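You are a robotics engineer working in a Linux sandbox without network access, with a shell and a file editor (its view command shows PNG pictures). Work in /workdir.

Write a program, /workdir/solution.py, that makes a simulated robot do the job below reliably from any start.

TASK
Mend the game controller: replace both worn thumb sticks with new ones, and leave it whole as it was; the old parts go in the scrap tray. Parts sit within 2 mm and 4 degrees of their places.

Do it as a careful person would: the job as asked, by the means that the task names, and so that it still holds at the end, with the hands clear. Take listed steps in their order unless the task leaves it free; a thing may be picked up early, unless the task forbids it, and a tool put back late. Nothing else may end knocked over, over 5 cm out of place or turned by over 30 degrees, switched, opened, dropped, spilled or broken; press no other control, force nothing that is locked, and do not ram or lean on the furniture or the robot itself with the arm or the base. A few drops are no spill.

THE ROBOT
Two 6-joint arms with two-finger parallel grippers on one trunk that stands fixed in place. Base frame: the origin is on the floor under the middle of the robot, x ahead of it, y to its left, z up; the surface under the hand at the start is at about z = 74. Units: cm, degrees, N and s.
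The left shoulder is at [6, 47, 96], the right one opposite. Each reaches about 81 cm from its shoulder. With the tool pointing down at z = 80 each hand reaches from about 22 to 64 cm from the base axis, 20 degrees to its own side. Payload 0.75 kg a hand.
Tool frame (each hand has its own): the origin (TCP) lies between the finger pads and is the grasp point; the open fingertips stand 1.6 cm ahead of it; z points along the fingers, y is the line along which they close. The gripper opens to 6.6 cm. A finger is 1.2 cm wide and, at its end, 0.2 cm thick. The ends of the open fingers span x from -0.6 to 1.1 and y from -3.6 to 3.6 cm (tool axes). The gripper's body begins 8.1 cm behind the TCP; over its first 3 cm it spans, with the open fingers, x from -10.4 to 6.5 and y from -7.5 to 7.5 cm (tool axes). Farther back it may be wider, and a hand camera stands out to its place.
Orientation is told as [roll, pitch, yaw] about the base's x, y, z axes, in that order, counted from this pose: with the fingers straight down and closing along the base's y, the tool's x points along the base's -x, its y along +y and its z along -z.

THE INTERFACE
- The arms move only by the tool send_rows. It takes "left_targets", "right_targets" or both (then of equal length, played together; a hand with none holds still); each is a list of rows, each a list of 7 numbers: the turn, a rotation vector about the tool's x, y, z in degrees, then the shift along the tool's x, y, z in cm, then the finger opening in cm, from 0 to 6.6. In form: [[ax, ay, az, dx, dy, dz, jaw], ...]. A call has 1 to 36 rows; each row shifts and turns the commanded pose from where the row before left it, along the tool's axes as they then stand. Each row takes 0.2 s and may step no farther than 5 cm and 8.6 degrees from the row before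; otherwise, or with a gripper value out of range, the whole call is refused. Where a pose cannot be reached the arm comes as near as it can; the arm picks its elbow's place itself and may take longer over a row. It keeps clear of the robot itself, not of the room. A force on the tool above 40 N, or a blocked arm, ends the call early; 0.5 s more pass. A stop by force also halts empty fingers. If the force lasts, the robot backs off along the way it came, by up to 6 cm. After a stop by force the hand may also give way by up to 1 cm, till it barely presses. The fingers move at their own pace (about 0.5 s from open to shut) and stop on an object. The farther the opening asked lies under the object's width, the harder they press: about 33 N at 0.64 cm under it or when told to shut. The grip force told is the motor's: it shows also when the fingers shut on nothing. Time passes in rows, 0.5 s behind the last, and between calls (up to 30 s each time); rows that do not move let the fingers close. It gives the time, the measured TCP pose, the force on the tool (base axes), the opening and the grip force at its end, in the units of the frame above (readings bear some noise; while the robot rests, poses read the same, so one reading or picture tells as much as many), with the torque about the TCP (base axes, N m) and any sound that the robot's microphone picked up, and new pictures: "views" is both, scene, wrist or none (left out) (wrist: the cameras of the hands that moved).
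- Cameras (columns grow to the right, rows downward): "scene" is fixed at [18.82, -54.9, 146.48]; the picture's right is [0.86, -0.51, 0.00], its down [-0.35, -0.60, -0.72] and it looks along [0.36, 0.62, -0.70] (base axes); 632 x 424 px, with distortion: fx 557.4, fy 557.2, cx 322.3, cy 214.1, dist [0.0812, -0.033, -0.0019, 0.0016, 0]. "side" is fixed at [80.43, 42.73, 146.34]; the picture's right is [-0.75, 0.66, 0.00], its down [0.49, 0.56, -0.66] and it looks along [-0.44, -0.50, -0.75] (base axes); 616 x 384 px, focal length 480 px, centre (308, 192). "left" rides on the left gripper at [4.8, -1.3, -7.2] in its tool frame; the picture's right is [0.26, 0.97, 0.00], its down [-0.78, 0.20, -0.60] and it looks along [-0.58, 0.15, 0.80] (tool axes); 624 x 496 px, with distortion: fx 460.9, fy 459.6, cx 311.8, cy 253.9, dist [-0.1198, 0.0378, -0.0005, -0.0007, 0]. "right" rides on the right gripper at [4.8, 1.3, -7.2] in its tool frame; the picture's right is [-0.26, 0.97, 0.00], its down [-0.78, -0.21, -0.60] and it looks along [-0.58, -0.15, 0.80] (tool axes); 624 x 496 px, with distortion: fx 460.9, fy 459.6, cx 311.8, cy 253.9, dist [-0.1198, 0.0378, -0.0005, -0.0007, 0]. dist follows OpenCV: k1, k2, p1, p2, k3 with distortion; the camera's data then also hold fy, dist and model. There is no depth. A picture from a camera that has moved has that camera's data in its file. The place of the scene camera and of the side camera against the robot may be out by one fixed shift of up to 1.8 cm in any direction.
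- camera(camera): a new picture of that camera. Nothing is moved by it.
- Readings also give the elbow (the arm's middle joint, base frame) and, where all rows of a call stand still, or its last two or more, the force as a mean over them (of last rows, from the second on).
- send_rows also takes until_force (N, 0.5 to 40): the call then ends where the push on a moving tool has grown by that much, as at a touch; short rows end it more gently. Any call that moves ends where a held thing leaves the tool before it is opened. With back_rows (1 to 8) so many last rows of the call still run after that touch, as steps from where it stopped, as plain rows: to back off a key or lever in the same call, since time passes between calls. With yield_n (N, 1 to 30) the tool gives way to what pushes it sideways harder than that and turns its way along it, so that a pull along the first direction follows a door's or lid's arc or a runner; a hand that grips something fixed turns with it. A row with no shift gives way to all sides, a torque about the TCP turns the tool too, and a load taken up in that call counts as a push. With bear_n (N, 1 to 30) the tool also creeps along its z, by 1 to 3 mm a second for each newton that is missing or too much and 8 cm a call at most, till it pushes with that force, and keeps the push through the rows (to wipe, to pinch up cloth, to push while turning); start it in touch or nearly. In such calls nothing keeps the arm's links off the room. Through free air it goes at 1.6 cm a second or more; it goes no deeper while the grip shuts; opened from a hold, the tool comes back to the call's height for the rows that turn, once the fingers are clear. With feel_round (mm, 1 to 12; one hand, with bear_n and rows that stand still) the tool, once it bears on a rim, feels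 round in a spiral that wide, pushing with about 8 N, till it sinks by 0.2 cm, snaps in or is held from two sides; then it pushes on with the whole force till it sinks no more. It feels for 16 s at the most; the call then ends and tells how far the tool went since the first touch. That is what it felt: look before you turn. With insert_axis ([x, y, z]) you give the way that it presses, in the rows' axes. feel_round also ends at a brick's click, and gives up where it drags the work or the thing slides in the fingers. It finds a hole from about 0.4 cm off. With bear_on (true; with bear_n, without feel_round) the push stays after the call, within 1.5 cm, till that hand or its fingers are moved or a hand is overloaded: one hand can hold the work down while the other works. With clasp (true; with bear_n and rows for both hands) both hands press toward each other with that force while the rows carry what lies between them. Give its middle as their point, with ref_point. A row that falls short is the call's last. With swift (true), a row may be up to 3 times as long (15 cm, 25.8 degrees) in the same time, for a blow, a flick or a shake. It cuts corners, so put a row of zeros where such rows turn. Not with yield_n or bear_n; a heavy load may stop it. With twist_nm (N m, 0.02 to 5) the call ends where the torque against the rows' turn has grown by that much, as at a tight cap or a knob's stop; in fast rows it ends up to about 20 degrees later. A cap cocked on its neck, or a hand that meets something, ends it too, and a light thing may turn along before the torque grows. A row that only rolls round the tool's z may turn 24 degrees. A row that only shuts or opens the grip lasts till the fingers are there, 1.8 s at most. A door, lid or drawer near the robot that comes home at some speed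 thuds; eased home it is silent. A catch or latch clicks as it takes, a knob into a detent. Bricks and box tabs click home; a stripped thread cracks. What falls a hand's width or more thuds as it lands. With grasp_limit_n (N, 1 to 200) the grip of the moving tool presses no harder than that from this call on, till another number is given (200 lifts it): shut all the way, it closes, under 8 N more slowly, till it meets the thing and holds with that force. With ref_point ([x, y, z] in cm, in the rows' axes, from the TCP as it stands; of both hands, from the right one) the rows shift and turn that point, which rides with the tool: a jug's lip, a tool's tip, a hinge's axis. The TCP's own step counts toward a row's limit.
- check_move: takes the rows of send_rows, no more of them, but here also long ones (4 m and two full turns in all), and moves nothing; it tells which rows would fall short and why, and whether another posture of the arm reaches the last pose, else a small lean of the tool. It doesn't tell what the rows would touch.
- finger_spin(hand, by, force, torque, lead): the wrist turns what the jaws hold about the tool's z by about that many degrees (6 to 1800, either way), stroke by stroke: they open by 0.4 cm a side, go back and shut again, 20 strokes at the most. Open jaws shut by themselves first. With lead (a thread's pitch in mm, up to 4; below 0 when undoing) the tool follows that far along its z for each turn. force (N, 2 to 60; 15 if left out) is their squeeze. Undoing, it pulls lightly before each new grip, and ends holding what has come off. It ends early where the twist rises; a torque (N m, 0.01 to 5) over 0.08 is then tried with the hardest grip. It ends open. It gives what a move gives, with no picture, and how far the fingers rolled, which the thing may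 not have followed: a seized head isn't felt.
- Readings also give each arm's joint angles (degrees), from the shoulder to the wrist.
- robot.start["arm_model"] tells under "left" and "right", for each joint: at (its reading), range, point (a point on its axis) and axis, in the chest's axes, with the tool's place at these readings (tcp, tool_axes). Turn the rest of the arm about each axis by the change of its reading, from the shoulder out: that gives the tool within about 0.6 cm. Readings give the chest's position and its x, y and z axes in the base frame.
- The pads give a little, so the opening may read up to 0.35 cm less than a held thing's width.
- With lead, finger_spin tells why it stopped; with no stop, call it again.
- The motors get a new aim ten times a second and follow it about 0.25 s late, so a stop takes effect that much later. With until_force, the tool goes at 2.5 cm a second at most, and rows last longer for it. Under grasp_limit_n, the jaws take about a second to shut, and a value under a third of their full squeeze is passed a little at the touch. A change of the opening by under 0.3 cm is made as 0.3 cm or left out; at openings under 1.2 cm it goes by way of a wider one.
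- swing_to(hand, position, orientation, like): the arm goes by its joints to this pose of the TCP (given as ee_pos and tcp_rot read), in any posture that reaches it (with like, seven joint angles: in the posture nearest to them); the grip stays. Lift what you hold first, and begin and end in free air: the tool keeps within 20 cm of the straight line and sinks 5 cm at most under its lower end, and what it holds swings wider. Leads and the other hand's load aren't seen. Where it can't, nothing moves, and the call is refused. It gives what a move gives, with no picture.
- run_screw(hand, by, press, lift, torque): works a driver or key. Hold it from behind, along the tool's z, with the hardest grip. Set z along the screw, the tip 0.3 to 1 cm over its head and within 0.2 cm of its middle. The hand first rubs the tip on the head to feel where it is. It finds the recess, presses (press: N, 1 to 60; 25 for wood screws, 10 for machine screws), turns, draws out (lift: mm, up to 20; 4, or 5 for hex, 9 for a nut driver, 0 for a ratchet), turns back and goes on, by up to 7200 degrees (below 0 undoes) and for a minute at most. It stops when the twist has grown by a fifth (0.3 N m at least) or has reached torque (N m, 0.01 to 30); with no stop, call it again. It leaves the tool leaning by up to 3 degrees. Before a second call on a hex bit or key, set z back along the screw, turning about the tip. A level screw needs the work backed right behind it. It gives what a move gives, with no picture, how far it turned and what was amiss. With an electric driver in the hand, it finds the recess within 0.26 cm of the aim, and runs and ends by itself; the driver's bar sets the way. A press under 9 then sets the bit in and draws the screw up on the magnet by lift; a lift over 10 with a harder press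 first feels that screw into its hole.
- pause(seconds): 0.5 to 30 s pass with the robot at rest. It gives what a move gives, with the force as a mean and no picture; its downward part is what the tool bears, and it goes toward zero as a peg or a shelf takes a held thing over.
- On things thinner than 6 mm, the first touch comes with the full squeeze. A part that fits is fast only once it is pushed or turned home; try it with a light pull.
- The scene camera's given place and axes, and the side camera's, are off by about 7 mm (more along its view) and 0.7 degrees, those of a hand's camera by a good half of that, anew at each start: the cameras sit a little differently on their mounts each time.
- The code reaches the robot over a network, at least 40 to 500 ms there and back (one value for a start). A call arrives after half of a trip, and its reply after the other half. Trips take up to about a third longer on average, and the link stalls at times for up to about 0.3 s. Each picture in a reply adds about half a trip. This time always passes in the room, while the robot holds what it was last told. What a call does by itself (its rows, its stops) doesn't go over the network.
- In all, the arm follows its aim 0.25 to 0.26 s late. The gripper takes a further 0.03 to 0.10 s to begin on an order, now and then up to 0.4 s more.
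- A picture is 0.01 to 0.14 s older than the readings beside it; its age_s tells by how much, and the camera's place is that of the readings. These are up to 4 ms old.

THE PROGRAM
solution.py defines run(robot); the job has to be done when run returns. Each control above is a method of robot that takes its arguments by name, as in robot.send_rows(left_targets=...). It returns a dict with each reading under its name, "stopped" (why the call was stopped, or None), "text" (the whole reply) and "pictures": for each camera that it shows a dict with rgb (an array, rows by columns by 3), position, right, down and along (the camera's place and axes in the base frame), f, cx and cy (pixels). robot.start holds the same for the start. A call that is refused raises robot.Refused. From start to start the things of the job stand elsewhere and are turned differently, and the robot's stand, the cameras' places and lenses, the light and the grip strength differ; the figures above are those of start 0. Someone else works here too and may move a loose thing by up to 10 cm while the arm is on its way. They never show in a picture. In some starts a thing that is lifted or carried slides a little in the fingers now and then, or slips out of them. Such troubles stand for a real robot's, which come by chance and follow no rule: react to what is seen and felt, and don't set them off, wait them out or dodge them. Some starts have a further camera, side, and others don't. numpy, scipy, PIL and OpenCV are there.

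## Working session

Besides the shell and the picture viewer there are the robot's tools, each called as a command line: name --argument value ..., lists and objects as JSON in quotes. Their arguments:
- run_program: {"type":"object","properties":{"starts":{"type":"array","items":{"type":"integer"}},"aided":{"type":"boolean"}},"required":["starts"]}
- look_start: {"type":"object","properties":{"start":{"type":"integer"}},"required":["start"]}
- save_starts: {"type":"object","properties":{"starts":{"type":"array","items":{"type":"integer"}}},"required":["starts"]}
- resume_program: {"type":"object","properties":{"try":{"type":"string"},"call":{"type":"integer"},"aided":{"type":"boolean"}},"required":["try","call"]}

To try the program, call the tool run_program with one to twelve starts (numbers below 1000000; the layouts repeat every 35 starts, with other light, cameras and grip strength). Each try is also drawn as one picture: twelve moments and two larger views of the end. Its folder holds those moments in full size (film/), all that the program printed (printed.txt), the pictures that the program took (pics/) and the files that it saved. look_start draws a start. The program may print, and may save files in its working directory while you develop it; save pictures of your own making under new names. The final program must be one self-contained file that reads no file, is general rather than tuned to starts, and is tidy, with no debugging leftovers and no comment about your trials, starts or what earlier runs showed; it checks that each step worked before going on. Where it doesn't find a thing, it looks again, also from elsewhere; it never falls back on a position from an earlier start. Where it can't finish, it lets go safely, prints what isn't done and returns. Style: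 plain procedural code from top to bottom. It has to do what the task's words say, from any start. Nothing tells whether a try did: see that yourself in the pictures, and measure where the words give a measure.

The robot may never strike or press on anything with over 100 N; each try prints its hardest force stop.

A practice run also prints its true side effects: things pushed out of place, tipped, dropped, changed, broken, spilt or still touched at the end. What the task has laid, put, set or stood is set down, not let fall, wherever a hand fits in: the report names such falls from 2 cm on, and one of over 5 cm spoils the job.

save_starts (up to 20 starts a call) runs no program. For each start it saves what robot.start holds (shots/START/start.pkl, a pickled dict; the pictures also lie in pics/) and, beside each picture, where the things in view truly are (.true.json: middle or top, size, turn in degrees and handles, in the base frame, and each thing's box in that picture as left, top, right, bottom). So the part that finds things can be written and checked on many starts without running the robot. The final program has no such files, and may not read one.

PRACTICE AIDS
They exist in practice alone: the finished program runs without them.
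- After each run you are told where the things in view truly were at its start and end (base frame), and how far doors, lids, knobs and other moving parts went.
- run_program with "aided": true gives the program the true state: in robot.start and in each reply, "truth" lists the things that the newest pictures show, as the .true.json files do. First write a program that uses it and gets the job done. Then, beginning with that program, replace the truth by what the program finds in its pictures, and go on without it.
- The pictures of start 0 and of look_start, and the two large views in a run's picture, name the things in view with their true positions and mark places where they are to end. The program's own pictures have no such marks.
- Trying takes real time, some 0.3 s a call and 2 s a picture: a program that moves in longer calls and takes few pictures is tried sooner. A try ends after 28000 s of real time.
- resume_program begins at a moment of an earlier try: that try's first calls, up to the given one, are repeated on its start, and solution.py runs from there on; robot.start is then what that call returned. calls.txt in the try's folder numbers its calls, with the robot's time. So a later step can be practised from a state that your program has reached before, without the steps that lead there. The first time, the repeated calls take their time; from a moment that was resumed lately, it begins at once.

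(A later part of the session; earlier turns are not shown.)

```bash
cd /workdir && cat src/c_parts.py src/d_mot.py
```

```text
# ---------------------------------------------------------------- the parts
# Each part's origin is the middle of its underside. The controller's is under the middle of
# its faceplate, with x toward the four buttons and y away from the handles.

SEAT = {"plate": pose(z=1.4), "retainer": pose(0, -0.3, 1.33),
        "stick 1": pose(2.3, -0.3, 1.42), "stick 2": pose(-2.3, -0.3, 1.42)}
DIAMOND = ((0.8, 0), (-0.8, 0), (0, 0.8), (0, -0.8))


def plate_edges(z):
    cross = np.r_[outline(-5.295, 0.2, z + 0.1, 2, 0.69, 0.1, BRIGHTER), outline(-5.295, 0.2, z + 0.1, 0.69, 2, 0.1, BRIGHTER)]
    return np.concatenate([
        outline(0, 0, z, 14, 5.42, 1.625, (0, 0, -1)),
        cross[abs(cross[:, :2] - (-5.295, 0.2)).max(1) > 0.45],
        *(circle(x, -0.295, z, 1.135, BRIGHTER) for x in (-2.3, 2.3)),
        *(circle(5.28 + x, 0.19 + y, z + 0.12, 0.39, BRIGHTER) for x, y in DIAMOND),
        *(outline(x, 1.673, z + 0.05, 0.78, 0.327, 0.16, BRIGHTER) for x in (-0.8, 0.8))])


def board_edges():
    return np.concatenate([
        outline(0, 0, 1.373, 13.46, 4.89, 1.35, (0.6, -1, 0.4)),
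        outline(0, 1.688, 1.374, 0.99, 0.99, 0.02, (-0.6, 1, -0.4)),
        *(circle(end + x, 0.197 + y, 1.3, 0.315, (-1, 0, 0), step=0.15) for end in (-5.29, 5.29) for x, y in DIAMOND)])


def retainer_edges():
    return np.concatenate([
        outline(0, 0, 0.8, 8.37, 3.735, 0.245, (-1, 0, 0.4)),
        *(outline(x, 0, 0.8, 1.99, 1.99, 0.3, (1, 0, -0.3)) for x in (-2.3, 2.3))])


def stick_edges(against_mat, side_wall):
    return np.concatenate([
        outline(0, 0, 0.5, 2.61, 2.41, 0.22, against_mat, -1, 0.1), outline(0, 0, 0.5, 2.61, 2.41, 0.22, side_wall, 1, 0.1),
        outline(0, 0, 0, 2.61, 2.41, 0.22, against_mat, 1, 0.1),
        circle(0, 0, 2.39, 0.92, against_mat, -1, 0.1), circle(0, 0, 2.07, 0.92, side_wall, 1, 0.1)])


def cap_edges(colour):
    return np.concatenate([np.r_[circle(x, -0.3, 3.79, 0.92, colour, -1, 0.1), circle(x, -0.3, 3.47, 0.92, -BRIGHTER, 1, 0.1)]
                           for x in (-2.3, 2.3)])


def tray_edges():
    return np.r_[outline(0, 0, 2.8, 13, 13, 1, (-1, 1, 0), -1), outline(0, 0, 0, 13, 13, 1, (-1, 1, 0), 1)]


def kind_of(name):
    return name.split()[0]


EDGES = {"controller": plate_edges(2.5), "board": board_edges(), "plate": plate_edges(1.1), "retainer": retainer_edges(),
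         "new": stick_edges((0.5, 0.5, -1), (0, 0, -1)), "worn": stick_edges((1, 0, -1), (0, 0, -1)), "tray": tray_edges(),
         "caps on plate": cap_edges((-1.5, 0, 1.5)), "caps on retainer": cap_edges((1, 0, -1))}
KNOB = [box(-0.9, 0.9, -0.6, 0.6, 2.1, 2.39), box(-0.6, 0.6, -0.9, 0.9, 2.1, 2.39), box(-0.7, 0.7, -0.7, 0.7, 0.55, 1.3)]
STICK = [box(-1.3, 1.3, -1.2, 1.2, 0, 0.5), *KNOB]
OWN = {"new": KNOB, "worn": KNOB}
SOLID = {"plate": [box(-7, 7, -2.7, 2.7, 0, 1.1)], "retainer": [box(-4.2, 4.2, -1.9, 1.9, 0, 0.8)], "new": STICK, "worn": STICK,
         "controller": [box(-7, 7, -2.7, 3.1, 0, 2.6), box(-7.4, -3.6, -7.9, -2.7, 0, 2.2), box(3.6, 7.4, -7.9, -2.7, 0, 2.2),
                        box(-3.3, 3.3, -1.3, 0.7, 2.6, 3.8)],
         "tray": [box(-6.5, 6.5, -6.5, 6.5, 0, 2.8)]}

# How a part stands out from the mat: colour weights, the height of that colour, its least and
# greatest extent, and the turns that its outline leaves open.
PATCH = {"controller": ((0, 0, 1), 2.5, (4.5, 12), (7, 16), (0, 180)), "plate": ((0, 0, 1), 1.1, (4.5, 12), (7, 16), (0, 180)),
         "retainer": ((0.5, 0, -0.5), 0.8, (3, 7), (5, 10), (0,)), "tray": ((0.5, -0.5, 0), 2, (11, 11), (16, 16), (0,)),
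         "new": ((0, -0.7, 0.7), 1, (1.6, 1.6), (3.8, 5), (0, 90)), "worn": ((-0.6, 0, 0), 0.5, (1.8, 2), (3.8, 5), (0, 90))}


# ---------------------------------------------------------------- moving
# A joint rests off its aim by a steady sag, and sticks until the aim has crossed its play. Each
# row's aim leads by both, so that the hand moves straight. Both are learnt from the readings.

PLAY = np.array([0.22, 0.8, 0.42, 0.25, 0.2, 0.25])
STIFFNESS = np.array([430.0, 430, 430, 110, 110, 110])


def note(reply):
    S["reply"] = reply
    for hand in HANDS:
        R = Rotation.from_euler("xyz", reply[hand + "_tcp_rot"], degrees=True).as_matrix()
        S[hand]["read"] = frame(R @ TIP[:3, :3], reply[hand + "_ee_pos"]) @ TIP


def read(hand):
    return S[hand]["read"]


def where(hand, G=None):
    """The hand's pose, corrected by the tilt that its camera has shown."""
    G = read(hand) if G is None else G
    return frame(S[hand]["tilt"] @ G[:3, :3], G[:3, 3])


def opening(hand):
    return S["reply"][hand + "_gripper_width"]


def between(hand, A, B, step):
    """Poses from A to B, turning the way round that keeps the wrist off its stop."""
    first, last = (turn([0, 0, -yaw_of(T)]) @ lean_of(T) for T in (A, B))
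    paths = []
    for extra in (0, -360, 360):
        yaw = wrap(yaw_of(B) - yaw_of(A)) + extra
        n = int(max(norm(B[:3, 3] - A[:3, 3]) / step, (abs(yaw) + norm(last - first)) / 6)) + 1
        paths.append([frame(turn([0, 0, yaw_of(A) + t * yaw]) @ turn(first + t * (last - first)),
                            A[:3, 3] + t * (B[:3, 3] - A[:3, 3])) for t in np.arange(1, n + 1) / n])
        spins = [posture(hand, G)[1][5] for G in [A, *paths[-1]]]
        if abs(np.diff(spins)).max() < 270:
            return paths[-1]
    return paths[0]


def send(hand, aims, **options):
    """Play rows through the aims. Gives what was heard."""
    arm, rows, heard = S[hand], [], ""
    for aim in aims:
        d = gap(arm["aim"], aim)
        n = int(max(norm(d[:3]) / 8, norm(d[3:]) / 4)) + 1
        for k in range(n):
            after = moved(arm["aim"], d / n)
            row = TIP @ inv(arm["aim"]) @ after @ inv(TIP)
            rows.append([*map(float, rotvec(row)), *map(float, row[:3, 3]), arm["jaw"]])
            arm["aim"] = after
    for k in range(0, len(rows), 36):
        reply = S["robot"].send_rows(**{hand + "_targets": rows[k:k + 36]}, **options)
        note(reply)
        heard += "".join(line for line in reply["text"].splitlines() if "heard" in line)
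        trace(hand, reply)  #DEV
        if "feel_round" not in options and (reply["stopped"] or "out of reach" in reply["text"]):
            for h in HANDS if reply["stopped"] else [hand]:
                S[h]["aim"] = read(h)
            return heard + " stopped"
    return heard


def bend(hand, G, force):
    """How far the aim must lead the hand for it to push down with this force."""
    twists = posture(hand, G)[2]
    return twists @ (np.degrees(twists[5]) * -force / STIFFNESS)


def move(hand, *path, step=2.5, touching=False):
    """Take the hand along a path of poses. Gives what was heard."""
    arm = S[hand]
    G = read(hand)
    angles, side, aims = posture(hand, G)[1], arm["side"], []
    for target in path:
        for G in between(hand, G, frame(arm["tilt"].T @ target[:3, :3], target[:3, 3]), step):
            before = angles
            _, angles, twists = posture(hand, G)
            side = np.clip(side + wrap(angles - before) / 0.08, -1, 1)
            aims.append(moved(G, twists @ (arm["sag"] + arm["play"] * side)))
        aims.append(aims[-1])
    heard = send(hand, aims)
    arm["side"], arm["miss"] = side, np.zeros(6)
    if not touching and "stopped" not in heard:
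        lead = arm["sag"] + arm["play"] * side
        if arm.pop("lost", False):
            arm["aim"] = moved(read(hand), twists @ lead)
        error = wrap(posture(hand, arm["aim"])[1] - posture(hand, read(hand))[1]) - lead
        error = np.clip(error, -1, 1) * (abs(side) == 1)
        arm["sag"] = np.clip(arm["sag"] + 0.4 * error, -2.5, 2.5)
        arm["play"] = np.clip(arm["play"] + 0.15 * error * side, 0.3 * PLAY, 1.8 * PLAY)
    report(hand, path[-1], heard)  #DEV
    return heard


def approach(hand, G, stroke):
    """Come to G from below (stroke > 0) or above. Every joint ends sliding the same way each
    time, so the end place repeats to half a millimetre, and its miss is led the next time."""
    arm = S[hand]
    goal = frame(arm["tilt"].T @ G[:3, :3], G[:3, 3])
    twists = posture(hand, goal)[2]
    back = np.linalg.lstsq(twists, [0, 0, 0, 0, 0, stroke], rcond=0.02)[0]
    arm["side"] = np.where(back < -0.05, -1, 1)
    back, play = arm["side"] * np.maximum(abs(back), 0.4), arm["side"] * arm["play"]
    leads = [-back - play] * 3 + [play - back * t for t in (1, 0.75, 0.5, 0.25, 0, 0)]
    heard = send(hand, [moved(goal, arm["miss"] + twists @ (arm["sag"] + lead)) for lead in leads])
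    arm["miss"] = arm["miss"] + [0.2, 0.2, 0.4, 0.5, 0.5, 0.5] * np.clip(gap(where(hand), G), -0.5, 0.5)
    report(hand, G, heard)  #DEV
    return heard


def slide(hand, dz):
    """Go on up or down from the present aim."""
    n = int(abs(dz) / 0.4) + 1
    return send(hand, [raised(S[hand]["aim"], dz * min(k / n, 1)) for k in range(1, n + 2)])


def shove(hand, force):
    """Add to the hand's downward push."""
    A, d = S[hand]["aim"], bend(hand, read(hand), force)
    return send(hand, [moved(A, d * k / 3) for k in (1, 2, 3, 3)])


def feel(hand, way, force, width):
    """Go down (way -1) or up (1) till the held part bears, then feel round for its opening."""
    axis = TIP[:3, :3] @ where(hand)[2, :3] * way
    heard = send(hand, [S[hand]["aim"]] * 4, bear_n=force, feel_round=width, insert_axis=axis.tolist())
    arm = S[hand]
    arm["aim"], arm["lost"] = moved(read(hand), posture(hand, read(hand))[2] @ arm["sag"] + bend(hand, read(hand), -8 * way)), True
    return heard


def set_jaw(hand, jaw, **options):
    S[hand]["jaw"] = jaw
    return send(hand, [S[hand]["aim"]] * 3, **options)
```

```bash
cd /workdir && cat src/e_look.py src/z_dev.py
```

```text
# ---------------------------------------------------------------- looking

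CELL = 0.25
GRID = np.stack(np.meshgrid(np.arange(14, 84, CELL), np.arange(-44, 52, CELL), TABLE, indexing="ij"), -1)[:, :, 0]


def take_picture(hand):
    reply = S["robot"].camera(camera=hand)
    S["truth"] = reply  #DEV
    return dict(reply["pictures"][hand], hand=hand, read=read(hand), jaw=opening(hand))


def eye_of(picture):
    return where(picture["hand"], picture["read"]) @ S[picture["hand"]]["eye"]


def find_fingers(picture):
    """Measure where a hand's camera truly sits, from the fingers in its picture."""
    T, edges = inv(camera_pose(picture)) @ picture["read"], finger_edges(picture["jaw"])
    grid = np.arange(-1.2, 1.21, 0.15)
    poses = [T @ frame(p=(x, y, z)) for x in grid for y in grid for z in grid]
    T = poses[edge_scores(picture, poses, edges[::3], 3.5).argmax()]
    T, good, count = fit(picture, T, edges, radii=(10, 6, 3, 3), spread=(0.17, 0.17, 0.17, 1, 1, 1))
    say("FINGERS", good, count, inv(T)[:3, 3])  #DEV
    return inv(T), good / max(count, 1)


def locate(picture, kind, guess, reach=0.0, twist=0, turns=(0,), others=(), held=False):
    """Find a part within reach and twist of the guess, or of one of its turns. others are the
    (kind, pose) that may hide it. A large part that lies level also shows the hand's true tilt."""
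    arm, eye = S[picture["hand"]], eye_of(picture)
    edges, own = EDGES[kind], OWN.get(kind, ())
    solids = [(inv(arm["eye"]), B) for B in finger_boxes(picture["jaw"])]
    solids += [(inv(eye) @ T, B) for other, T in others for B in SOLID[other]]
    large = kind in ("controller", "plate", "board", "tray")
    spread = (0.1, 0.1, 2, 1, 1, 0.03) if "caps" in kind else (4, 4, 8, 3, 3, 1) if held or large else (0.5, 0.5, 8, 3, 3, 1)
    fits = []
    for T in (inv(eye) @ guess @ pose(yaw=a) for a in turns):
        seen = edges[showing(picture, T, edges, [*solids, *((T, B) for B in own)])]
        if reach and len(seen) >= 30:
            grid = np.linspace(-reach, reach, 2 * int(reach / 0.2) + 1)
            shifts = np.array([frame(p=(x, y, 0)) for x in grid for y in grid])
            poses = np.concatenate([T @ shifts @ pose(yaw=a) for a in np.arange(-twist, twist + 1, 4)])
            T = poses[edge_scores(picture, poses, seen[::len(seen) // 80 + 1], 3).argmax()]
        fits.append(fit(picture, T, edges, solids, own, spread=spread))
    T, good, count = max(fits, key=lambda f: f[1] / max(f[2], 50))
    shown(picture, kind, T, solids, own, fits)  #DEV
    if good < max(30, 0.55 * count):
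        return None
    if large and not held and good > 140 and norm(lean_of(eye @ T)) < 8:
        arm["tilt"] = turn(-lean_of(eye @ T)) @ arm["tilt"]
    return eye_of(picture) @ T


def look(picture, kind, guess, reach=0.4, twist=0, **options):
    """Find a part near the guess, searching wider if need be. Gives None if it is not there."""
    T = locate(picture, kind, guess, reach, twist, **options)
    return locate(picture, kind, guess, reach + 1.4, twist + 8, **options) if T is None else T


def laid_flat(picture, z):
    """The picture on the grid at height z: its log colour against the mat's, and where it shows mat."""
    uv = project(picture, carry(inv(eye_of(picture)), GRID + (0, 0, z)))
    colour, visible = sample(log_image(picture), uv), inside(picture, uv)
    red, blue = colour[..., 0] - colour[..., 1], colour[..., 2] - colour[..., 1]
    brown = visible & (abs(red - 0.18) < 0.12) & (abs(blue + 0.21) < 0.14) & (colour[..., 1] > 4.5)
    if brown.sum() < 200:
        return 0 * colour, brown
    colour = (colour - np.median(colour[brown], axis=0)) * visible[..., None]
    return colour, brown & (np.ptp(colour, axis=2) < 0.07) & (colour[..., 1] > -0.55)


def sightings(picture, kind):
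    """All parts of a kind that the picture shows lying on the table."""
    weights, z, least, most, turns = PATCH[kind]
    colour, mat = laid_flat(picture, z)
    ground, tried, found = mat | (colour[..., 2] - colour[..., 1] > 0.3), [], []
    for threshold in np.arange(0.1, 0.6, 0.06):
        mask = (colour @ weights > threshold).astype(np.uint8)
        for contour in cv2.findContours(mask, cv2.RETR_LIST, cv2.CHAIN_APPROX_SIMPLE)[0]:
            middle, sides, angle = cv2.minAreaRect(contour[:, :, ::-1].copy())
            size = np.sort(sides) * CELL
            guess = pose(*GRID[0, 0, :2] + np.array(middle) * CELL, TABLE, angle + 90 * (sides[0] < sides[1]))
            if np.any(size < least) or np.any(size > most) or any(apart(guess, T) < 1 for T in tried):
                continue
            tried.append(guess)
            ring = carry(guess, outline(0, 0, 0, *size[::-1] + 3, 1, BRIGHTER)[:, :3])
            if ground[cells(ring)].mean() > 0.3:
                T = locate(picture, kind, guess, 0.8, 44 if 90 in turns else 4, turns)
                if T is not None and all(apart(T, other) > 2 for other in found):
                    found.append(T)
    return found


def cells(points):
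    return tuple(np.clip(np.round((points[:, :2] - GRID[0, 0, :2]) / CELL), 0, np.array(GRID.shape[:2]) - 1).astype(int).T)


import pickle
np.set_printoptions(suppress=True, precision=2, linewidth=200)
LOG = open("log.txt", "a")
N = [0, 0]
def say(*a):
    print(*a, file=LOG, flush=True)
def show(T):
    return 'None' if T is None else '(%.2f %.2f %.2f | %.1f %.1f yaw %.1f)' % (*T[:3, 3], *lean_of(T)[:2], yaw_of(T))
def trace(hand, r):
    extra = [l[:140] for l in r['text'].split('\n') if not l.startswith(('left_', 'right_', 'chest', 'time_s', 'left joints', 'right joints'))]
    g = gap(read(hand), S[hand]['aim'])
    say('  t=%.1f' % r['time_s'], hand[0], show(where(hand)), 'F', r[hand + '_contact_force'], 'jaw', r[hand + '_gripper_width'], 'lag', g[3:], *extra)
    S.setdefault('log', []).append(dict(h=hand, aim=S[hand]['aim'], r={k: v for k, v in r.items() if k != 'pictures'}))
def report(hand, G, heard):
    say('      miss', gap(G, where(hand))[3:], 'sag', S[hand]['sag'])
def shown(pic, kind, T, solids, own, fits):
    N[0] += 1; W = eye_of(pic) @ T
    say('  see#%d' % N[0], pic['hand'][0], kind, *['%d/%d' % f[1:] for f in fits], show(W), 'hand in it', show(inv(W) @ where(pic['hand'], pic['read'])))
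    if S.get('quiet'): return
    im = pic['rgb'][:, :, ::-1].copy(); E = EDGES[kind]; E = E[showing(pic, T, E, [*solids, *((T, B) for B in own)])]
    if len(E):
        q, n, ok = nearest_edges(pic, T, E, 3); uv = project(pic, carry(T, E[:, :3])); ok &= norm(q - uv, axis=1) < 1.2
        for (u, v), g in zip(uv, ok): cv2.circle(im, (int(u * 8), int(v * 8)), 8, (0, 255, 0) if g else (0, 0, 255), -1, cv2.LINE_AA, 3)
    cv2.imwrite('see%03d_%s.jpg' % (N[0], kind), im)
def truth(*names, r=None):
    for t in (r or S.get('truth', {})).get('truth', []):
        if any(n in t['name'] for n in names): say('   TRUTH', t['name'], t.get('centre'), t['yaw'], t.get('tilt'), t.get('foot_top_z'))
def true_poses(name, r=None):
    return [pose(*t['centre'][:2], t['foot_top_z'][0], t['yaw']) for t in (r or S['robot'].start)['truth'] if name in t['name'] and 'centre' in t]
def save(name, **k):
    say('SAVED', name, 't', S['reply']['time_s'])
    S['reply'] = {a: b for a, b in S['reply'].items() if a != 'pictures'}
    pickle.dump(({a: b for a, b in S.items() if a not in ('robot', 'truth')}, k), open(name + '.pkl', 'wb'))
def restore(robot, blob):
    import base64
    s, k = pickle.loads(base64.b64decode(blob)); S.update(s); S.update(robot=robot); return k
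```

```bash
cd /workdir && cat lib11.py e11.py e14.py t18.py
```

```text
GRIP = {"plate": (0.5, 5.32, 6.6), "retainer": (0.35, 3.61, 5.0), "new": (0.85, 1.69, 3.2), "worn": (0.85, 1.69, 3.2)}
STICKS = ("stick 1", "stick 2")
def first(*a): return next(x for x in a if x is not None)
def in_hand(h, kind, held, picture=None):
    T = look(h, kind, where(h) @ held, 0, picture=picture, held=True)
    return held if T is None else inv(where(h)) @ T
def grasp(h, kind, T, others=lambda T: (), model=None, seat=np.eye(4)):
    z, width, jaw = GRIP[kind]; grip = seat @ pose(0, 0, z, 180, 20); model = model or kind
    set_jaw(h, jaw); A = where(h); move(h, raised(A, max(0, 80.5 - A[2, 3])), raised(T @ grip, 5))
    T = first(look(h, model, T, 1.6, 4, others=others(T)), T)
    approach(h, raised(T @ grip, 2), -1.5); T = first(look(h, model, T, others=others(T)), T)
    for k in range(3):
        approach(h, T @ grip, -0.8); d = gap(where(h), T @ grip)
        if norm(d[3:5]) < 0.17 and abs(d[5]) < 0.15: break
    set_jaw(h, 0); T = first(look(h, model, T, others=others(T)), T)
    say('   GRASPED', kind, k, opening(h), show(inv(T @ seat) @ where(h)))
    if abs(opening(h) - width) > 0.2: raise Trouble('grip')
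    return T, inv(where(h)) @ T @ seat
def cap_view(hand, picture, T):
    x, y = np.mgrid[-1:1:60j, -1:1:60j]
    points = carry(inv(where(hand) @ S[hand]["eye"]) @ T, np.stack([x, y, 0 * x + 2.39], -1))
    return sample(log_image(picture), project(picture, points)).mean(2)
def pop(h):
    G = where(h); heard = move(h, raised(G, 0.2), step=0.1, touching=True)
    for k in range(14):
        if 'pop' in heard: break
        heard = slide(h, 0.25)
    say('   POP after', k, gap(G, where(h))[3:])
def thread_up(h, kind, held, W):
    seat = SEAT[kind]; gate, room = {"plate": (0.97, 0.11), "retainer": (1.33, 0.045)}[kind]
    pop(h)
    for k in range(16):
        if k: approach(h, raised(W @ seat, gate - 0.22) @ inv(held), 0.5 if kind == 'plate' else 0.65)
        else: move(h, raised(W @ seat, 0.5) @ inv(held), step=0.3, touching=True)
        p = take_picture(h); held = in_hand(h, kind, held, p)
        V = look(h, 'caps on ' + kind, W, 0.2, picture=p); W = first(V, W)
        E = inv(W @ seat) @ where(h) @ held; say('   UP', show(E), V is None)
        if k == 0 or max(abs(E[0, 3]), abs(E[1, 3]) + 2.3 * abs(E[1, 0])) > room or E[2, 3] < gate - 0.45: continue
        before = [cap_view(h, p, W @ SEAT[s])[12:-12, 12:-12] for s in STICKS]
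        heard = slide(h, gate + 0.8 - E[2, 3]); p = take_picture(h); truth('worn', 'game')
        E = inv(W @ seat) @ where(h) @ held
        match = np.array([[cv2.matchTemplate(cap_view(h, p, raised(W @ SEAT[s], dz)), b, cv2.TM_CCOEFF_NORMED).max() for dz in (0, E[2, 3] - gate)] for s, b in zip(STICKS, before)])
        say('   PASS', show(E), match.ravel(), heard)
        if E[2, 3] > gate + 0.45 and np.all(match[:, 0] > match[:, 1]): break
    else: raise Trouble('thread')
    slide(h, 3.0 - E[2, 3]); take_picture(h); truth('worn')
    return held, W
def park(h, kind, held, spot):
    G = spot @ inv(held); A = where(h); move(h, raised(A, max(0, 79.3 - A[2, 3])), raised(G, 79.3 - G[2, 3]))
    move(h, raised(G, 0.8))
    for dz in (-0.4, -0.9, -1.4):
        move(h, raised(G, dz), step=0.3, touching=True)
        if where(h)[2, 3] > G[2, 3] + dz + 0.25: break
    T = where(h) @ held; slide(h, where(h)[2, 3] - G[2, 3] - dz)
    set_jaw(h, GRIP[kind][2]); move(h, raised(where(h), 4), step=1); return first(look(h, kind, T), T)
def press_in(h, kind, held, W, seat, start):
    move(h, raised(where(h), max(0, 79.6 - where(h)[2, 3])), raised(W @ seat, max(3.3, start + 1)) @ inv(held))
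    for k in range(7):
        p = take_picture(h); held = in_hand(h, kind, held, p)
        if kind == 'new': W = first(look(h, 'board', W, picture=p, others=[(kind, where(h) @ held)]), W)
        E = inv(W @ seat) @ where(h) @ held; say('   OFF', show(E))
        if k and abs(E[:2, 3]).max() < 0.06: break
        approach(h, raised(W @ seat, start) @ inv(held), -0.8)
    heard = slide(h, -E[2, 3] - 0.3); say('   DOWN', show(inv(W @ seat) @ where(h) @ held), heard)
    for k in range(3):
        if 'snap' in heard: break
        heard = feel(h, -1, 10, 3); held = in_hand(h, kind, held); E = inv(W @ seat) @ where(h) @ held; say('   FELT', show(E), heard[-60:]); truth('face', 'retain', 'new', 'game')
        if E[2, 3] < 0.5: break
    k = 0
    while k < 6 and 'snap' not in heard:
        k += 1; heard = shove(h, 4); say('   PUSH', show(inv(W @ seat) @ where(h) @ held), S['reply']['left_contact_force'], heard)
    held = in_hand(h, kind, held); say('   HOME', show(inv(W @ seat) @ where(h) @ held)); truth('face', 'retain', 'new', 'game')
    if 'snap' not in heard: raise Trouble('snap')
    shove(h, -4 * k - 4); set_jaw(h, GRIP[kind][2]); move(h, raised(where(h), 4.5), step=0.7)
    return W
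GRIP = {"plate": (0.5, 5.32, 6.6), "retainer": (0.35, 3.61, 5.0), "new": (0.85, 1.69, 3.2), "worn": (0.85, 1.69, 3.2)}
STICKS = ("stick 1", "stick 2")
def first(*a): return next(x for x in a if x is not None)
def in_hand(h, kind, held, picture=None):
    T = look(h, kind, where(h) @ held, 0, picture=picture, held=True)
    return held if T is None else inv(where(h)) @ T
def grasp(h, kind, T, others=lambda T: (), model=None, seat=np.eye(4)):
    z, width, jaw = GRIP[kind]; grip = seat @ pose(0, 0, z, 180, 20); model = model or kind
    set_jaw(h, jaw); A = where(h); move(h, raised(A, max(0, 80.5 - A[2, 3])), raised(T @ grip, 5))
    T = first(look(h, model, T, 1.6, 4, others=others(T)), T)
    approach(h, raised(T @ grip, 2), -1.5); T = first(look(h, model, T, others=others(T)), T)
    for k in range(3):
        approach(h, T @ grip, -0.8); d = gap(where(h), T @ grip)
        if norm(d[3:5]) < 0.17 and abs(d[5]) < 0.15: break
    set_jaw(h, 0); T = first(look(h, model, T, others=others(T)), T)
    say('   GRASPED', kind, k, opening(h), show(inv(T @ seat) @ where(h)))
    if abs(opening(h) - width) > 0.2: raise Trouble('grip')
    return T, inv(where(h)) @ T @ seat
def cap_view(hand, picture, T):
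    x, y = np.mgrid[-1:1:60j, -1:1:60j]
    points = carry(inv(where(hand) @ S[hand]["eye"]) @ T, np.stack([x, y, 0 * x + 2.39], -1))
    return sample(log_image(picture), project(picture, points)).mean(2)
def pop(h):
    G = where(h); heard = move(h, raised(G, 0.2), step=0.1, touching=True)
    for k in range(14):
        if 'pop' in heard: break
        heard = slide(h, 0.25)
    say('   POP after', k, gap(G, where(h))[3:])
def thread_up(h, kind, held, W):
    seat = SEAT[kind]; gate, room = {"plate": (0.97, 0.11), "retainer": (1.33, 0.045)}[kind]
    pop(h)
    for k in range(16):
        if k: approach(h, raised(W @ seat, gate - 0.22) @ inv(held), 0.5 if kind == 'plate' else 0.65)
        else: move(h, raised(W @ seat, 0.5) @ inv(held), step=0.3, touching=True)
        p = take_picture(h); held = in_hand(h, kind, held, p)
        V = look(h, 'caps on ' + kind, W, 0.2, picture=p); W = first(V, W)
        E = inv(W @ seat) @ where(h) @ held; say('   UP', show(E), V is None)
        if k == 0 or max(abs(E[0, 3]), abs(E[1, 3]) + 2.3 * abs(E[1, 0])) > room or E[2, 3] < gate - 0.45: continue
        before = [cap_view(h, p, W @ SEAT[s])[12:-12, 12:-12] for s in STICKS]
        heard = slide(h, gate + 0.8 - E[2, 3]); p = take_picture(h); truth('worn', 'game')
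        E = inv(W @ seat) @ where(h) @ held
        match = np.array([[cv2.matchTemplate(cap_view(h, p, raised(W @ SEAT[s], dz)), b, cv2.TM_CCOEFF_NORMED).max() for dz in (0, E[2, 3] - gate)] for s, b in zip(STICKS, before)])
        say('   PASS', show(E), match.ravel(), heard)
        if E[2, 3] > gate + 0.45 and np.all(match[:, 0] > match[:, 1]): break
    else: raise Trouble('thread')
    slide(h, 3.0 - E[2, 3]); take_picture(h); truth('worn')
    return held, W
def park(h, kind, held, spot):
    G = spot @ inv(held); A = where(h); move(h, raised(A, max(0, 79.3 - A[2, 3])), raised(G, 79.3 - G[2, 3]))
    move(h, raised(G, 0.8))
    for dz in (-0.4, -0.9, -1.4):
        move(h, raised(G, dz), step=0.3, touching=True)
        if where(h)[2, 3] > G[2, 3] + dz + 0.25: break
    T = where(h) @ held; slide(h, where(h)[2, 3] - G[2, 3] - dz)
    set_jaw(h, GRIP[kind][2]); move(h, raised(where(h), 4), step=1); return first(look(h, kind, T), T)
def press_in(h, kind, held, W, seat, start):
    move(h, raised(where(h), max(0, 79.6 - where(h)[2, 3])), raised(W @ seat, max(3.3, start + 1)) @ inv(held))
    for k in range(7):
        p = take_picture(h); held = in_hand(h, kind, held, p)
        if kind == 'new': W = first(look(h, 'board', W, picture=p, others=[(kind, where(h) @ held)]), W)
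        E = inv(W @ seat) @ where(h) @ held; say('   OFF', show(E))
        if k and abs(E[:2, 3]).max() < 0.06: break
        approach(h, raised(W @ seat, start) @ inv(held), -0.8)
    heard = slide(h, -E[2, 3] - 0.3); say('   DOWN', show(inv(W @ seat) @ where(h) @ held), heard)
    for k in range(3):
        if 'snap' in heard: break
        heard = feel(h, -1, 10, 3); held = in_hand(h, kind, held); E = inv(W @ seat) @ where(h) @ held; say('   FELT', show(E), heard[-60:]); truth('face', 'retain', 'new', 'game')
        if E[2, 3] < 0.5: break
    k = 0
    while k < 6 and 'snap' not in heard:
        k += 1; heard = shove(h, 4); say('   PUSH', show(inv(W @ seat) @ where(h) @ held), S['reply']['left_contact_force'], heard)
    held = in_hand(h, kind, held); say('   HOME', show(inv(W @ seat) @ where(h) @ held)); truth('face', 'retain', 'new', 'game')
    if 'snap' not in heard: raise Trouble('snap')
    shove(h, -4 * k - 4); set_jaw(h, GRIP[kind][2]); move(h, raised(where(h), 4.5), step=0.7)
    return W
def run(robot):
    k = restore(robot, BLOB); h, g = HANDS; W, held = k['W'], k['held']
    for x in HANDS: S[x]['play'] = PLAY
    held, W = thread_up(h, 'plate', held, W)
    PP = park(h, 'plate', held, pose(31, 27, W[2, 3], yaw_of(W)))
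    knobs = lambda R: [('worn', R @ inv(SEAT['retainer']) @ SEAT[s]) for s in STICKS]
    R, held = grasp(h, 'retainer', W @ SEAT['retainer'], knobs); W = R @ inv(SEAT['retainer'])
    save('s_ret', W=W, held=held, PP=PP)
    held, W = thread_up(h, 'retainer', held, W)
    PR = park(h, 'retainer', held, pose(39, 27, W[2, 3], yaw_of(W)))
    for s, spot in zip(('stick 2', 'stick 1'), (pose(45, 30, W[2, 3], yaw_of(W)), pose(45, 24, W[2, 3], yaw_of(W)))):
        W, held = grasp(h, 'worn', W, lambda W: [('worn', W @ SEAT[q]) for q in STICKS], 'board', SEAT[s])
        pop(h); park(h, 'worn', held, spot)
    news = [pose(48.6, 10.4, 74.7, -102), pose(51.2, 18.1, 74.7, -68)]
    for T, s in zip(news, STICKS):
        T, held = grasp(h, 'new', T); move(h, raised(where(h), 3), step=1)
        W = press_in(h, 'new', held, W, SEAT[s], 0.45)
    move(h, W @ pose(0, 0, 5.5, 180, 20)); W = first(look(h, 'board', W, others=[('new', W @ SEAT[q]) for q in STICKS]), W)
    save('s_sticks', W=W, PP=PP, PR=PR)
    T, held = grasp(h, 'retainer', PR); move(h, raised(where(h), 3), step=1); W = press_in(h, 'retainer', held, W, SEAT['retainer'], 2.1)
    move(h, W @ pose(0, 0, 5.5, 180, 20)); R = look(h, 'retainer', W @ SEAT['retainer'], others=[('new', W @ SEAT[q]) for q in STICKS]); W = R @ inv(SEAT['retainer'])
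    save('s_retained', W=W, PP=PP)
    T, held = grasp(h, 'plate', PP); move(h, raised(where(h), 3), step=1); W = press_in(h, 'plate', held, W, SEAT['plate'], 1.9)
    look(h, 'controller', W); truth('face', 'retain', 'new', 'game')
def viewpoint(hand, x, y):
    way = 1 if hand == "left" else -1
    v = np.array([x, y + 6 * way]) - SHOULDER[hand][:2]
    return pose(*SHOULDER[hand][:2] + v * min(1, 58 / norm(v)), TABLE + 30, 90 * way, 35)
REST = {"left": pose(30, 36, 100, 90, 20), "right": pose(30, -36, 100, -90, 20)}
def run(robot):
    begin(robot); out = []
    move('right', REST['right'], step=4)
    for h, views in (('left', ((44, 30), (44, 19), (44, 8), (44, -4))), ('right', ((50, -6), (50, -20)))):
        for v in views:
            move(h, viewpoint(h, *v), step=4); p = take_picture(h)
            out.append((h, p, where(h), S[h]['eye'], S['truth'].get('truth')))
        move(h, REST[h], step=4)
    pickle.dump(out, open('survey.pkl', 'wb'))
exec(open('dv.py').read())
for f in ('c_parts','d_mot','e_look','z_dev'): exec(open(f'src/{f}.py').read())
import time
LOG=open('log.txt','w');S['quiet']=1;ims=[]
def pics(f):
    out=[];truth={}
    for h,p,G,eye,t in pickle.load(open(f,'rb')):
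        for x in t or []:
            if 'centre' in x: truth[(x['name'],round(x['centre'][0]),round(x['centre'][1]))]=x
        if h=='scene':continue
        S[h]=dict(tilt=np.eye(3),eye=eye);out.append(dict(p,hand=h,read=G,jaw=6.59))
    return out,list(truth.values())
NAME={'controller':'controller faceplate','tray':'scrap tray','new':'new thumb stick'}
if __name__=='__main__':
  for f in sorted(glob.glob(sys.argv[1])):
    P,truth=pics(f);line=[];t0=time.time();say(f)
    for kind in NAME:
        line.append(kind.upper())
        for p in P:
            for T in sightings(p,kind):
                t=min((t for t in truth if t['name']==NAME[kind]),key=lambda t:norm(T[:2,3]-t['centre'][:2]));m={'tray':90,'new':180}.get(kind,360)
                line.append('%s(%.1f %.1f %.1f %d)'%(p['hand'][0],*(T[:2,3]-t['centre'][:2]),T[2,3]-74,(yaw_of(T)-t['yaw']+m/2)%m-m/2))
    print(f[9:17],*line,'%.0fs'%(time.time()-t0))
    M=np.any([laid_flat(p,0)[1] for p in P if p['hand']=='left'],0);ims.append(np.repeat(M[::-1,::-1,None],3,2).astype(np.uint8)*200)
  mont(ims,4,'v/a.png',0.8)
```

```bash
cd /workdir && cat dv.py mont.py lay.py; python3 lay.py | head -60; ls shots/0 shots/0/pics; cat shots/0/pics/*scene.true.json | head -c 2500
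```

```text
import warnings,pickle,json,glob,inspect,sys;warnings.simplefilter('ignore')
exec(open('src/a_geo.py').read());exec(open('src/b_vis.py').read())
from mont import mont
from dev import load,ortho,zoom
np.set_printoptions(suppress=True,precision=3,linewidth=200)
def rd(r,h): return frame(Rotation.from_euler('xyz',r[h+'_tcp_rot'],degrees=True).as_matrix()@TIP[:3,:3],r[h+'_ee_pos'])@TIP
def draw(pic,T,E,solids=(),own=(),s=2,im=None):
    if im is None: im=cv2.resize(pic['rgb'][:,:,::-1],None,fx=s,fy=s,interpolation=cv2.INTER_CUBIC)
    E=E[showing(pic,T,E,[*solids,*((T,B) for B in own)])]
    if len(E)==0:return im
    q,n,ok=nearest_edges(pic,T,E,3);uv=project(pic,carry(T,E[:,:3]));ok&=norm(q-uv,axis=1)<1.2
    for (u,v),g in zip(uv,ok): cv2.circle(im,(int((u+.5)*s*8),int((v+.5)*s*8)),10,(0,255,0) if g else (0,0,255),-1,cv2.LINE_AA,3)
    return im
def defaults(f): return {k:v.default for k,v in inspect.signature(f).parameters.items()}
def bundle(pics,Ts,make,par,free,rounds=(6,4,3),solids=None,own=()):
    from scipy.optimize import least_squares
    par=dict(par);Ts=list(Ts);solids=solids or [()]*len(pics)
    st=lambda x:frame(turn(x[:3]),x[3:])
    for r in rounds:
        obs=[];E0=make(**par);D=[]
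        for k,(p,T) in enumerate(zip(pics,Ts)):
            Ts[k]=T=fit(p,T,E0,solids[k],own,(r,r))[0];q,n,ok=nearest_edges(p,T,E0,r);obs.append((q,n,ok&showing(p,T,E0,[*solids[k],*((T,B) for B in own)])))
        for f in free:
            for e in (1e-4,-1e-4):
                q=dict(par);q[f]+=e;E1=make(**q)
                if len(E1)==len(E0):break
            D.append((E1[:,:3]-E0[:,:3])/e)
        D=np.array(D)
        def res(x):
            P=E0[:,:3]+np.einsum('f,fnc->nc',x[:len(free)],D)
            return np.r_[np.concatenate([np.sum((project(p,carry(T@st(x[len(free)+6*k:][:6]),P[ok]))-q[ok])*n[ok],1) for k,(p,T,(q,n,ok)) in enumerate(zip(pics,Ts,obs))]),x[:len(free)]*0.5]
        s=least_squares(res,np.zeros(len(free)+6*len(pics)),loss='cauchy',f_scale=r/8)
        for k,f in enumerate(free):par[f]+=s.x[k]
        Ts=[T@st(s.x[len(free)+6*k:][:6]) for k,T in enumerate(Ts)]
    print({f:round(float(par[f]),3) for f in free},np.median(abs(s.fun)).round(3))
    return par,Ts
def show(T): return '(%.2f %.2f %.2f | %.1f %.1f yaw %.1f)'%(*T[:3,3],*lean_of(T)[:2],yaw_of(T))
import sys,cv2,numpy as np
def mont(files,cols,out,scale=1.0,labels=None):
    ims=[cv2.imread(f) if isinstance(f,str) else f for f in files]
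    if scale!=1: ims=[cv2.resize(i,None,fx=scale,fy=scale,interpolation=cv2.INTER_AREA if scale<1 else cv2.INTER_CUBIC) for i in ims]
    h=max(i.shape[0] for i in ims);w=max(i.shape[1] for i in ims)
    rows=(len(ims)+cols-1)//cols
    M=np.zeros((rows*h,cols*w,3),np.uint8)
    for k,i in enumerate(ims):
        y,x=(k//cols)*h,(k%cols)*w
        M[y:y+i.shape[0],x:x+i.shape[1]]=i
        lab=labels[k] if labels else (files[k].split('/')[-1] if isinstance(files[k],str) else '')
        cv2.putText(M,str(lab),(x+4,y+16),0,0.5,(0,255,255),1)
    cv2.imwrite(out,M)
if __name__=='__main__':
    mont(sys.argv[4:],int(sys.argv[2]),sys.argv[1],float(sys.argv[3]))
import json,glob,pickle,numpy as np,cv2
from dev import *
def things(s):
    T={}
    for f in glob.glob(f'shots/{s}/pics/*.true.json'):
        for t in json.load(open(f))['things']: T[(t['name'],tuple(t.get('centre',t.get('top'))))]=t
    return list(T.values())
def start(s): return pickle.load(open(f'shots/{s}/start.pkl','rb'))
if __name__=='__main__':
    ims=[];k=3.0
    for s in range(35):
        d=start(s);cams=[c for c in ('scene','side') if c in d['pictures']]
        # median-ish ortho: brightest of fixed cameras
        O=[ortho(d['pictures'][c],pose_of(d['pictures'][c]),[48,2,74],-90,88,70,k) for c in cams]
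        im=O[0].copy()
        for o in O[1:]:
            m=(im.max(2)<70);im[m]=o[m]
        px=lambda x,y:(int((46-y)*k),int((83-x)*k))
        for t in things(s):
            if 'centre' not in t or any(w in t['name'] for w in('worn','retain','phone','batt')):continue
            a=np.radians(t['yaw']);R=np.array([[np.cos(a),-np.sin(a)],[np.sin(a),np.cos(a)]])
            P=[px(*(t['centre'][:2]+R@(np.array(t['size'][:2])*q/2))) for q in ((1,1),(-1,1),(-1,-1),(1,-1))]
            cv2.polylines(im,[np.array(P)],True,(0,255,0) if 'new' in t['name'] else (0,255,255),1)
        for y in(47,-47):cv2.circle(im,px(6,y),int(56*k),(255,0,255),1)
        ims.append(im)
    mont(ims,7,'v/a.png',labels=list(range(35)))
shots/0:
pics
start.pkl

shots/0/pics:
000_left.json
000_left.png
000_left.true.json
000_right.json
000_right.png
000_right.true.json
000_scene.json
000_scene.png
000_scene.true.json
000_side.json
000_side.png
000_side.true.json
{"time_s": 0.0, "things": [{"name": "game controller", "centre": [40.0, 9.0, 75.1], "size": [14.9, 11.0, 2.1], "yaw": -131.0, "tilt": 0, "foot_top_z": [74.0, 76.1], "box": [208, 211, 290, 284]}, {"name": "new thumb stick", "centre": [52.6, 27.0, 75.3], "size": [2.6, 2.4, 2.5], "yaw": -88.0, "tilt": 0, "foot_top_z": [74.0, 76.5], "box": [263, 157, 279, 175]}, {"name": "new thumb stick", "centre": [59.1, 6.4, 75.3], "size": [2.6, 2.4, 2.5], "yaw": -71.0, "tilt": 0, "foot_top_z": [74.0, 76.5], "box": [344, 207, 362, 227]}, {"name": "stick retainer", "centre": [41.6, 7.6, 75.7], "size": [8.3, 3.7, 0.8], "yaw": -131.0, "tilt": 0, "foot_top_z": [75.3, 76.1]}, {"name": "controller faceplate", "centre": [41.8, 7.4, 76.1], "size": [14.0, 5.4, 1.3], "yaw": -131.0, "tilt": 0, "foot_top_z": [75.4, 76.7], "box": [239, 213, 288, 278]}, {"name": "worn thumb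 stick", "centre": [43.1, 9.4, 76.6], "size": [2.6, 2.4, 2.5], "yaw": -131.0, "tilt": 0, "foot_top_z": [75.3, 77.8], "box": [260, 223, 273, 237]}, {"name": "worn thumb stick", "centre": [40.1, 5.9, 76.6], "size": [2.6, 2.4, 2.5], "yaw": -131.0, "tilt": 0, "foot_top_z": [75.3, 77.8], "box": [253, 242, 266, 256]}, {"name": "scrap", "top": [53.8, -22.0, 74.4], "size": [12.4, 12.4], "yaw": -90.0}, {"name": "phone frame", "centre": [37.6, 41.0, 75.4], "size": [12.3, 5.7, 0.6], "yaw": -90.0, "tilt": 0, "foot_top_z": [75.1, 75.7], "box": [174, 134, 180, 143]}, {"name": "flat battery", "centre": [46.8, 41.0, 75.4], "size": [5.7, 5.3, 0.5], "yaw": -90.0, "tilt": 0, "foot_top_z": [75.1, 75.6], "box": [205, 126, 234, 149]}, {"name": "large parts rest", "centre": [46.8, 41.0, 74.9], "size": [16.0, 27.0, 1.8], "yaw": -90.0, "tilt": 0, "foot_top_z": [74.0, 75.8], "box": [155, 105, 290, 183]}, {"name": "phone back shell", "centre": [56.0, 41.0, 75.5], "size": [12.6, 6.0, 0.8], "yaw": -90.0, "tilt": 0, "foot_top_z": [75.1, 75.9], "box": [233, 106, 280, 144]}, {"name": "scrap tray", "centre": [53.8, -22.0, 75.4], "size": [13.0, 13.0, 2.8], "yaw": -90.0, "tilt": 0, "foot_top_z": [74.0, 76.8], "box": [367, 291, 493, 403]}]}
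```

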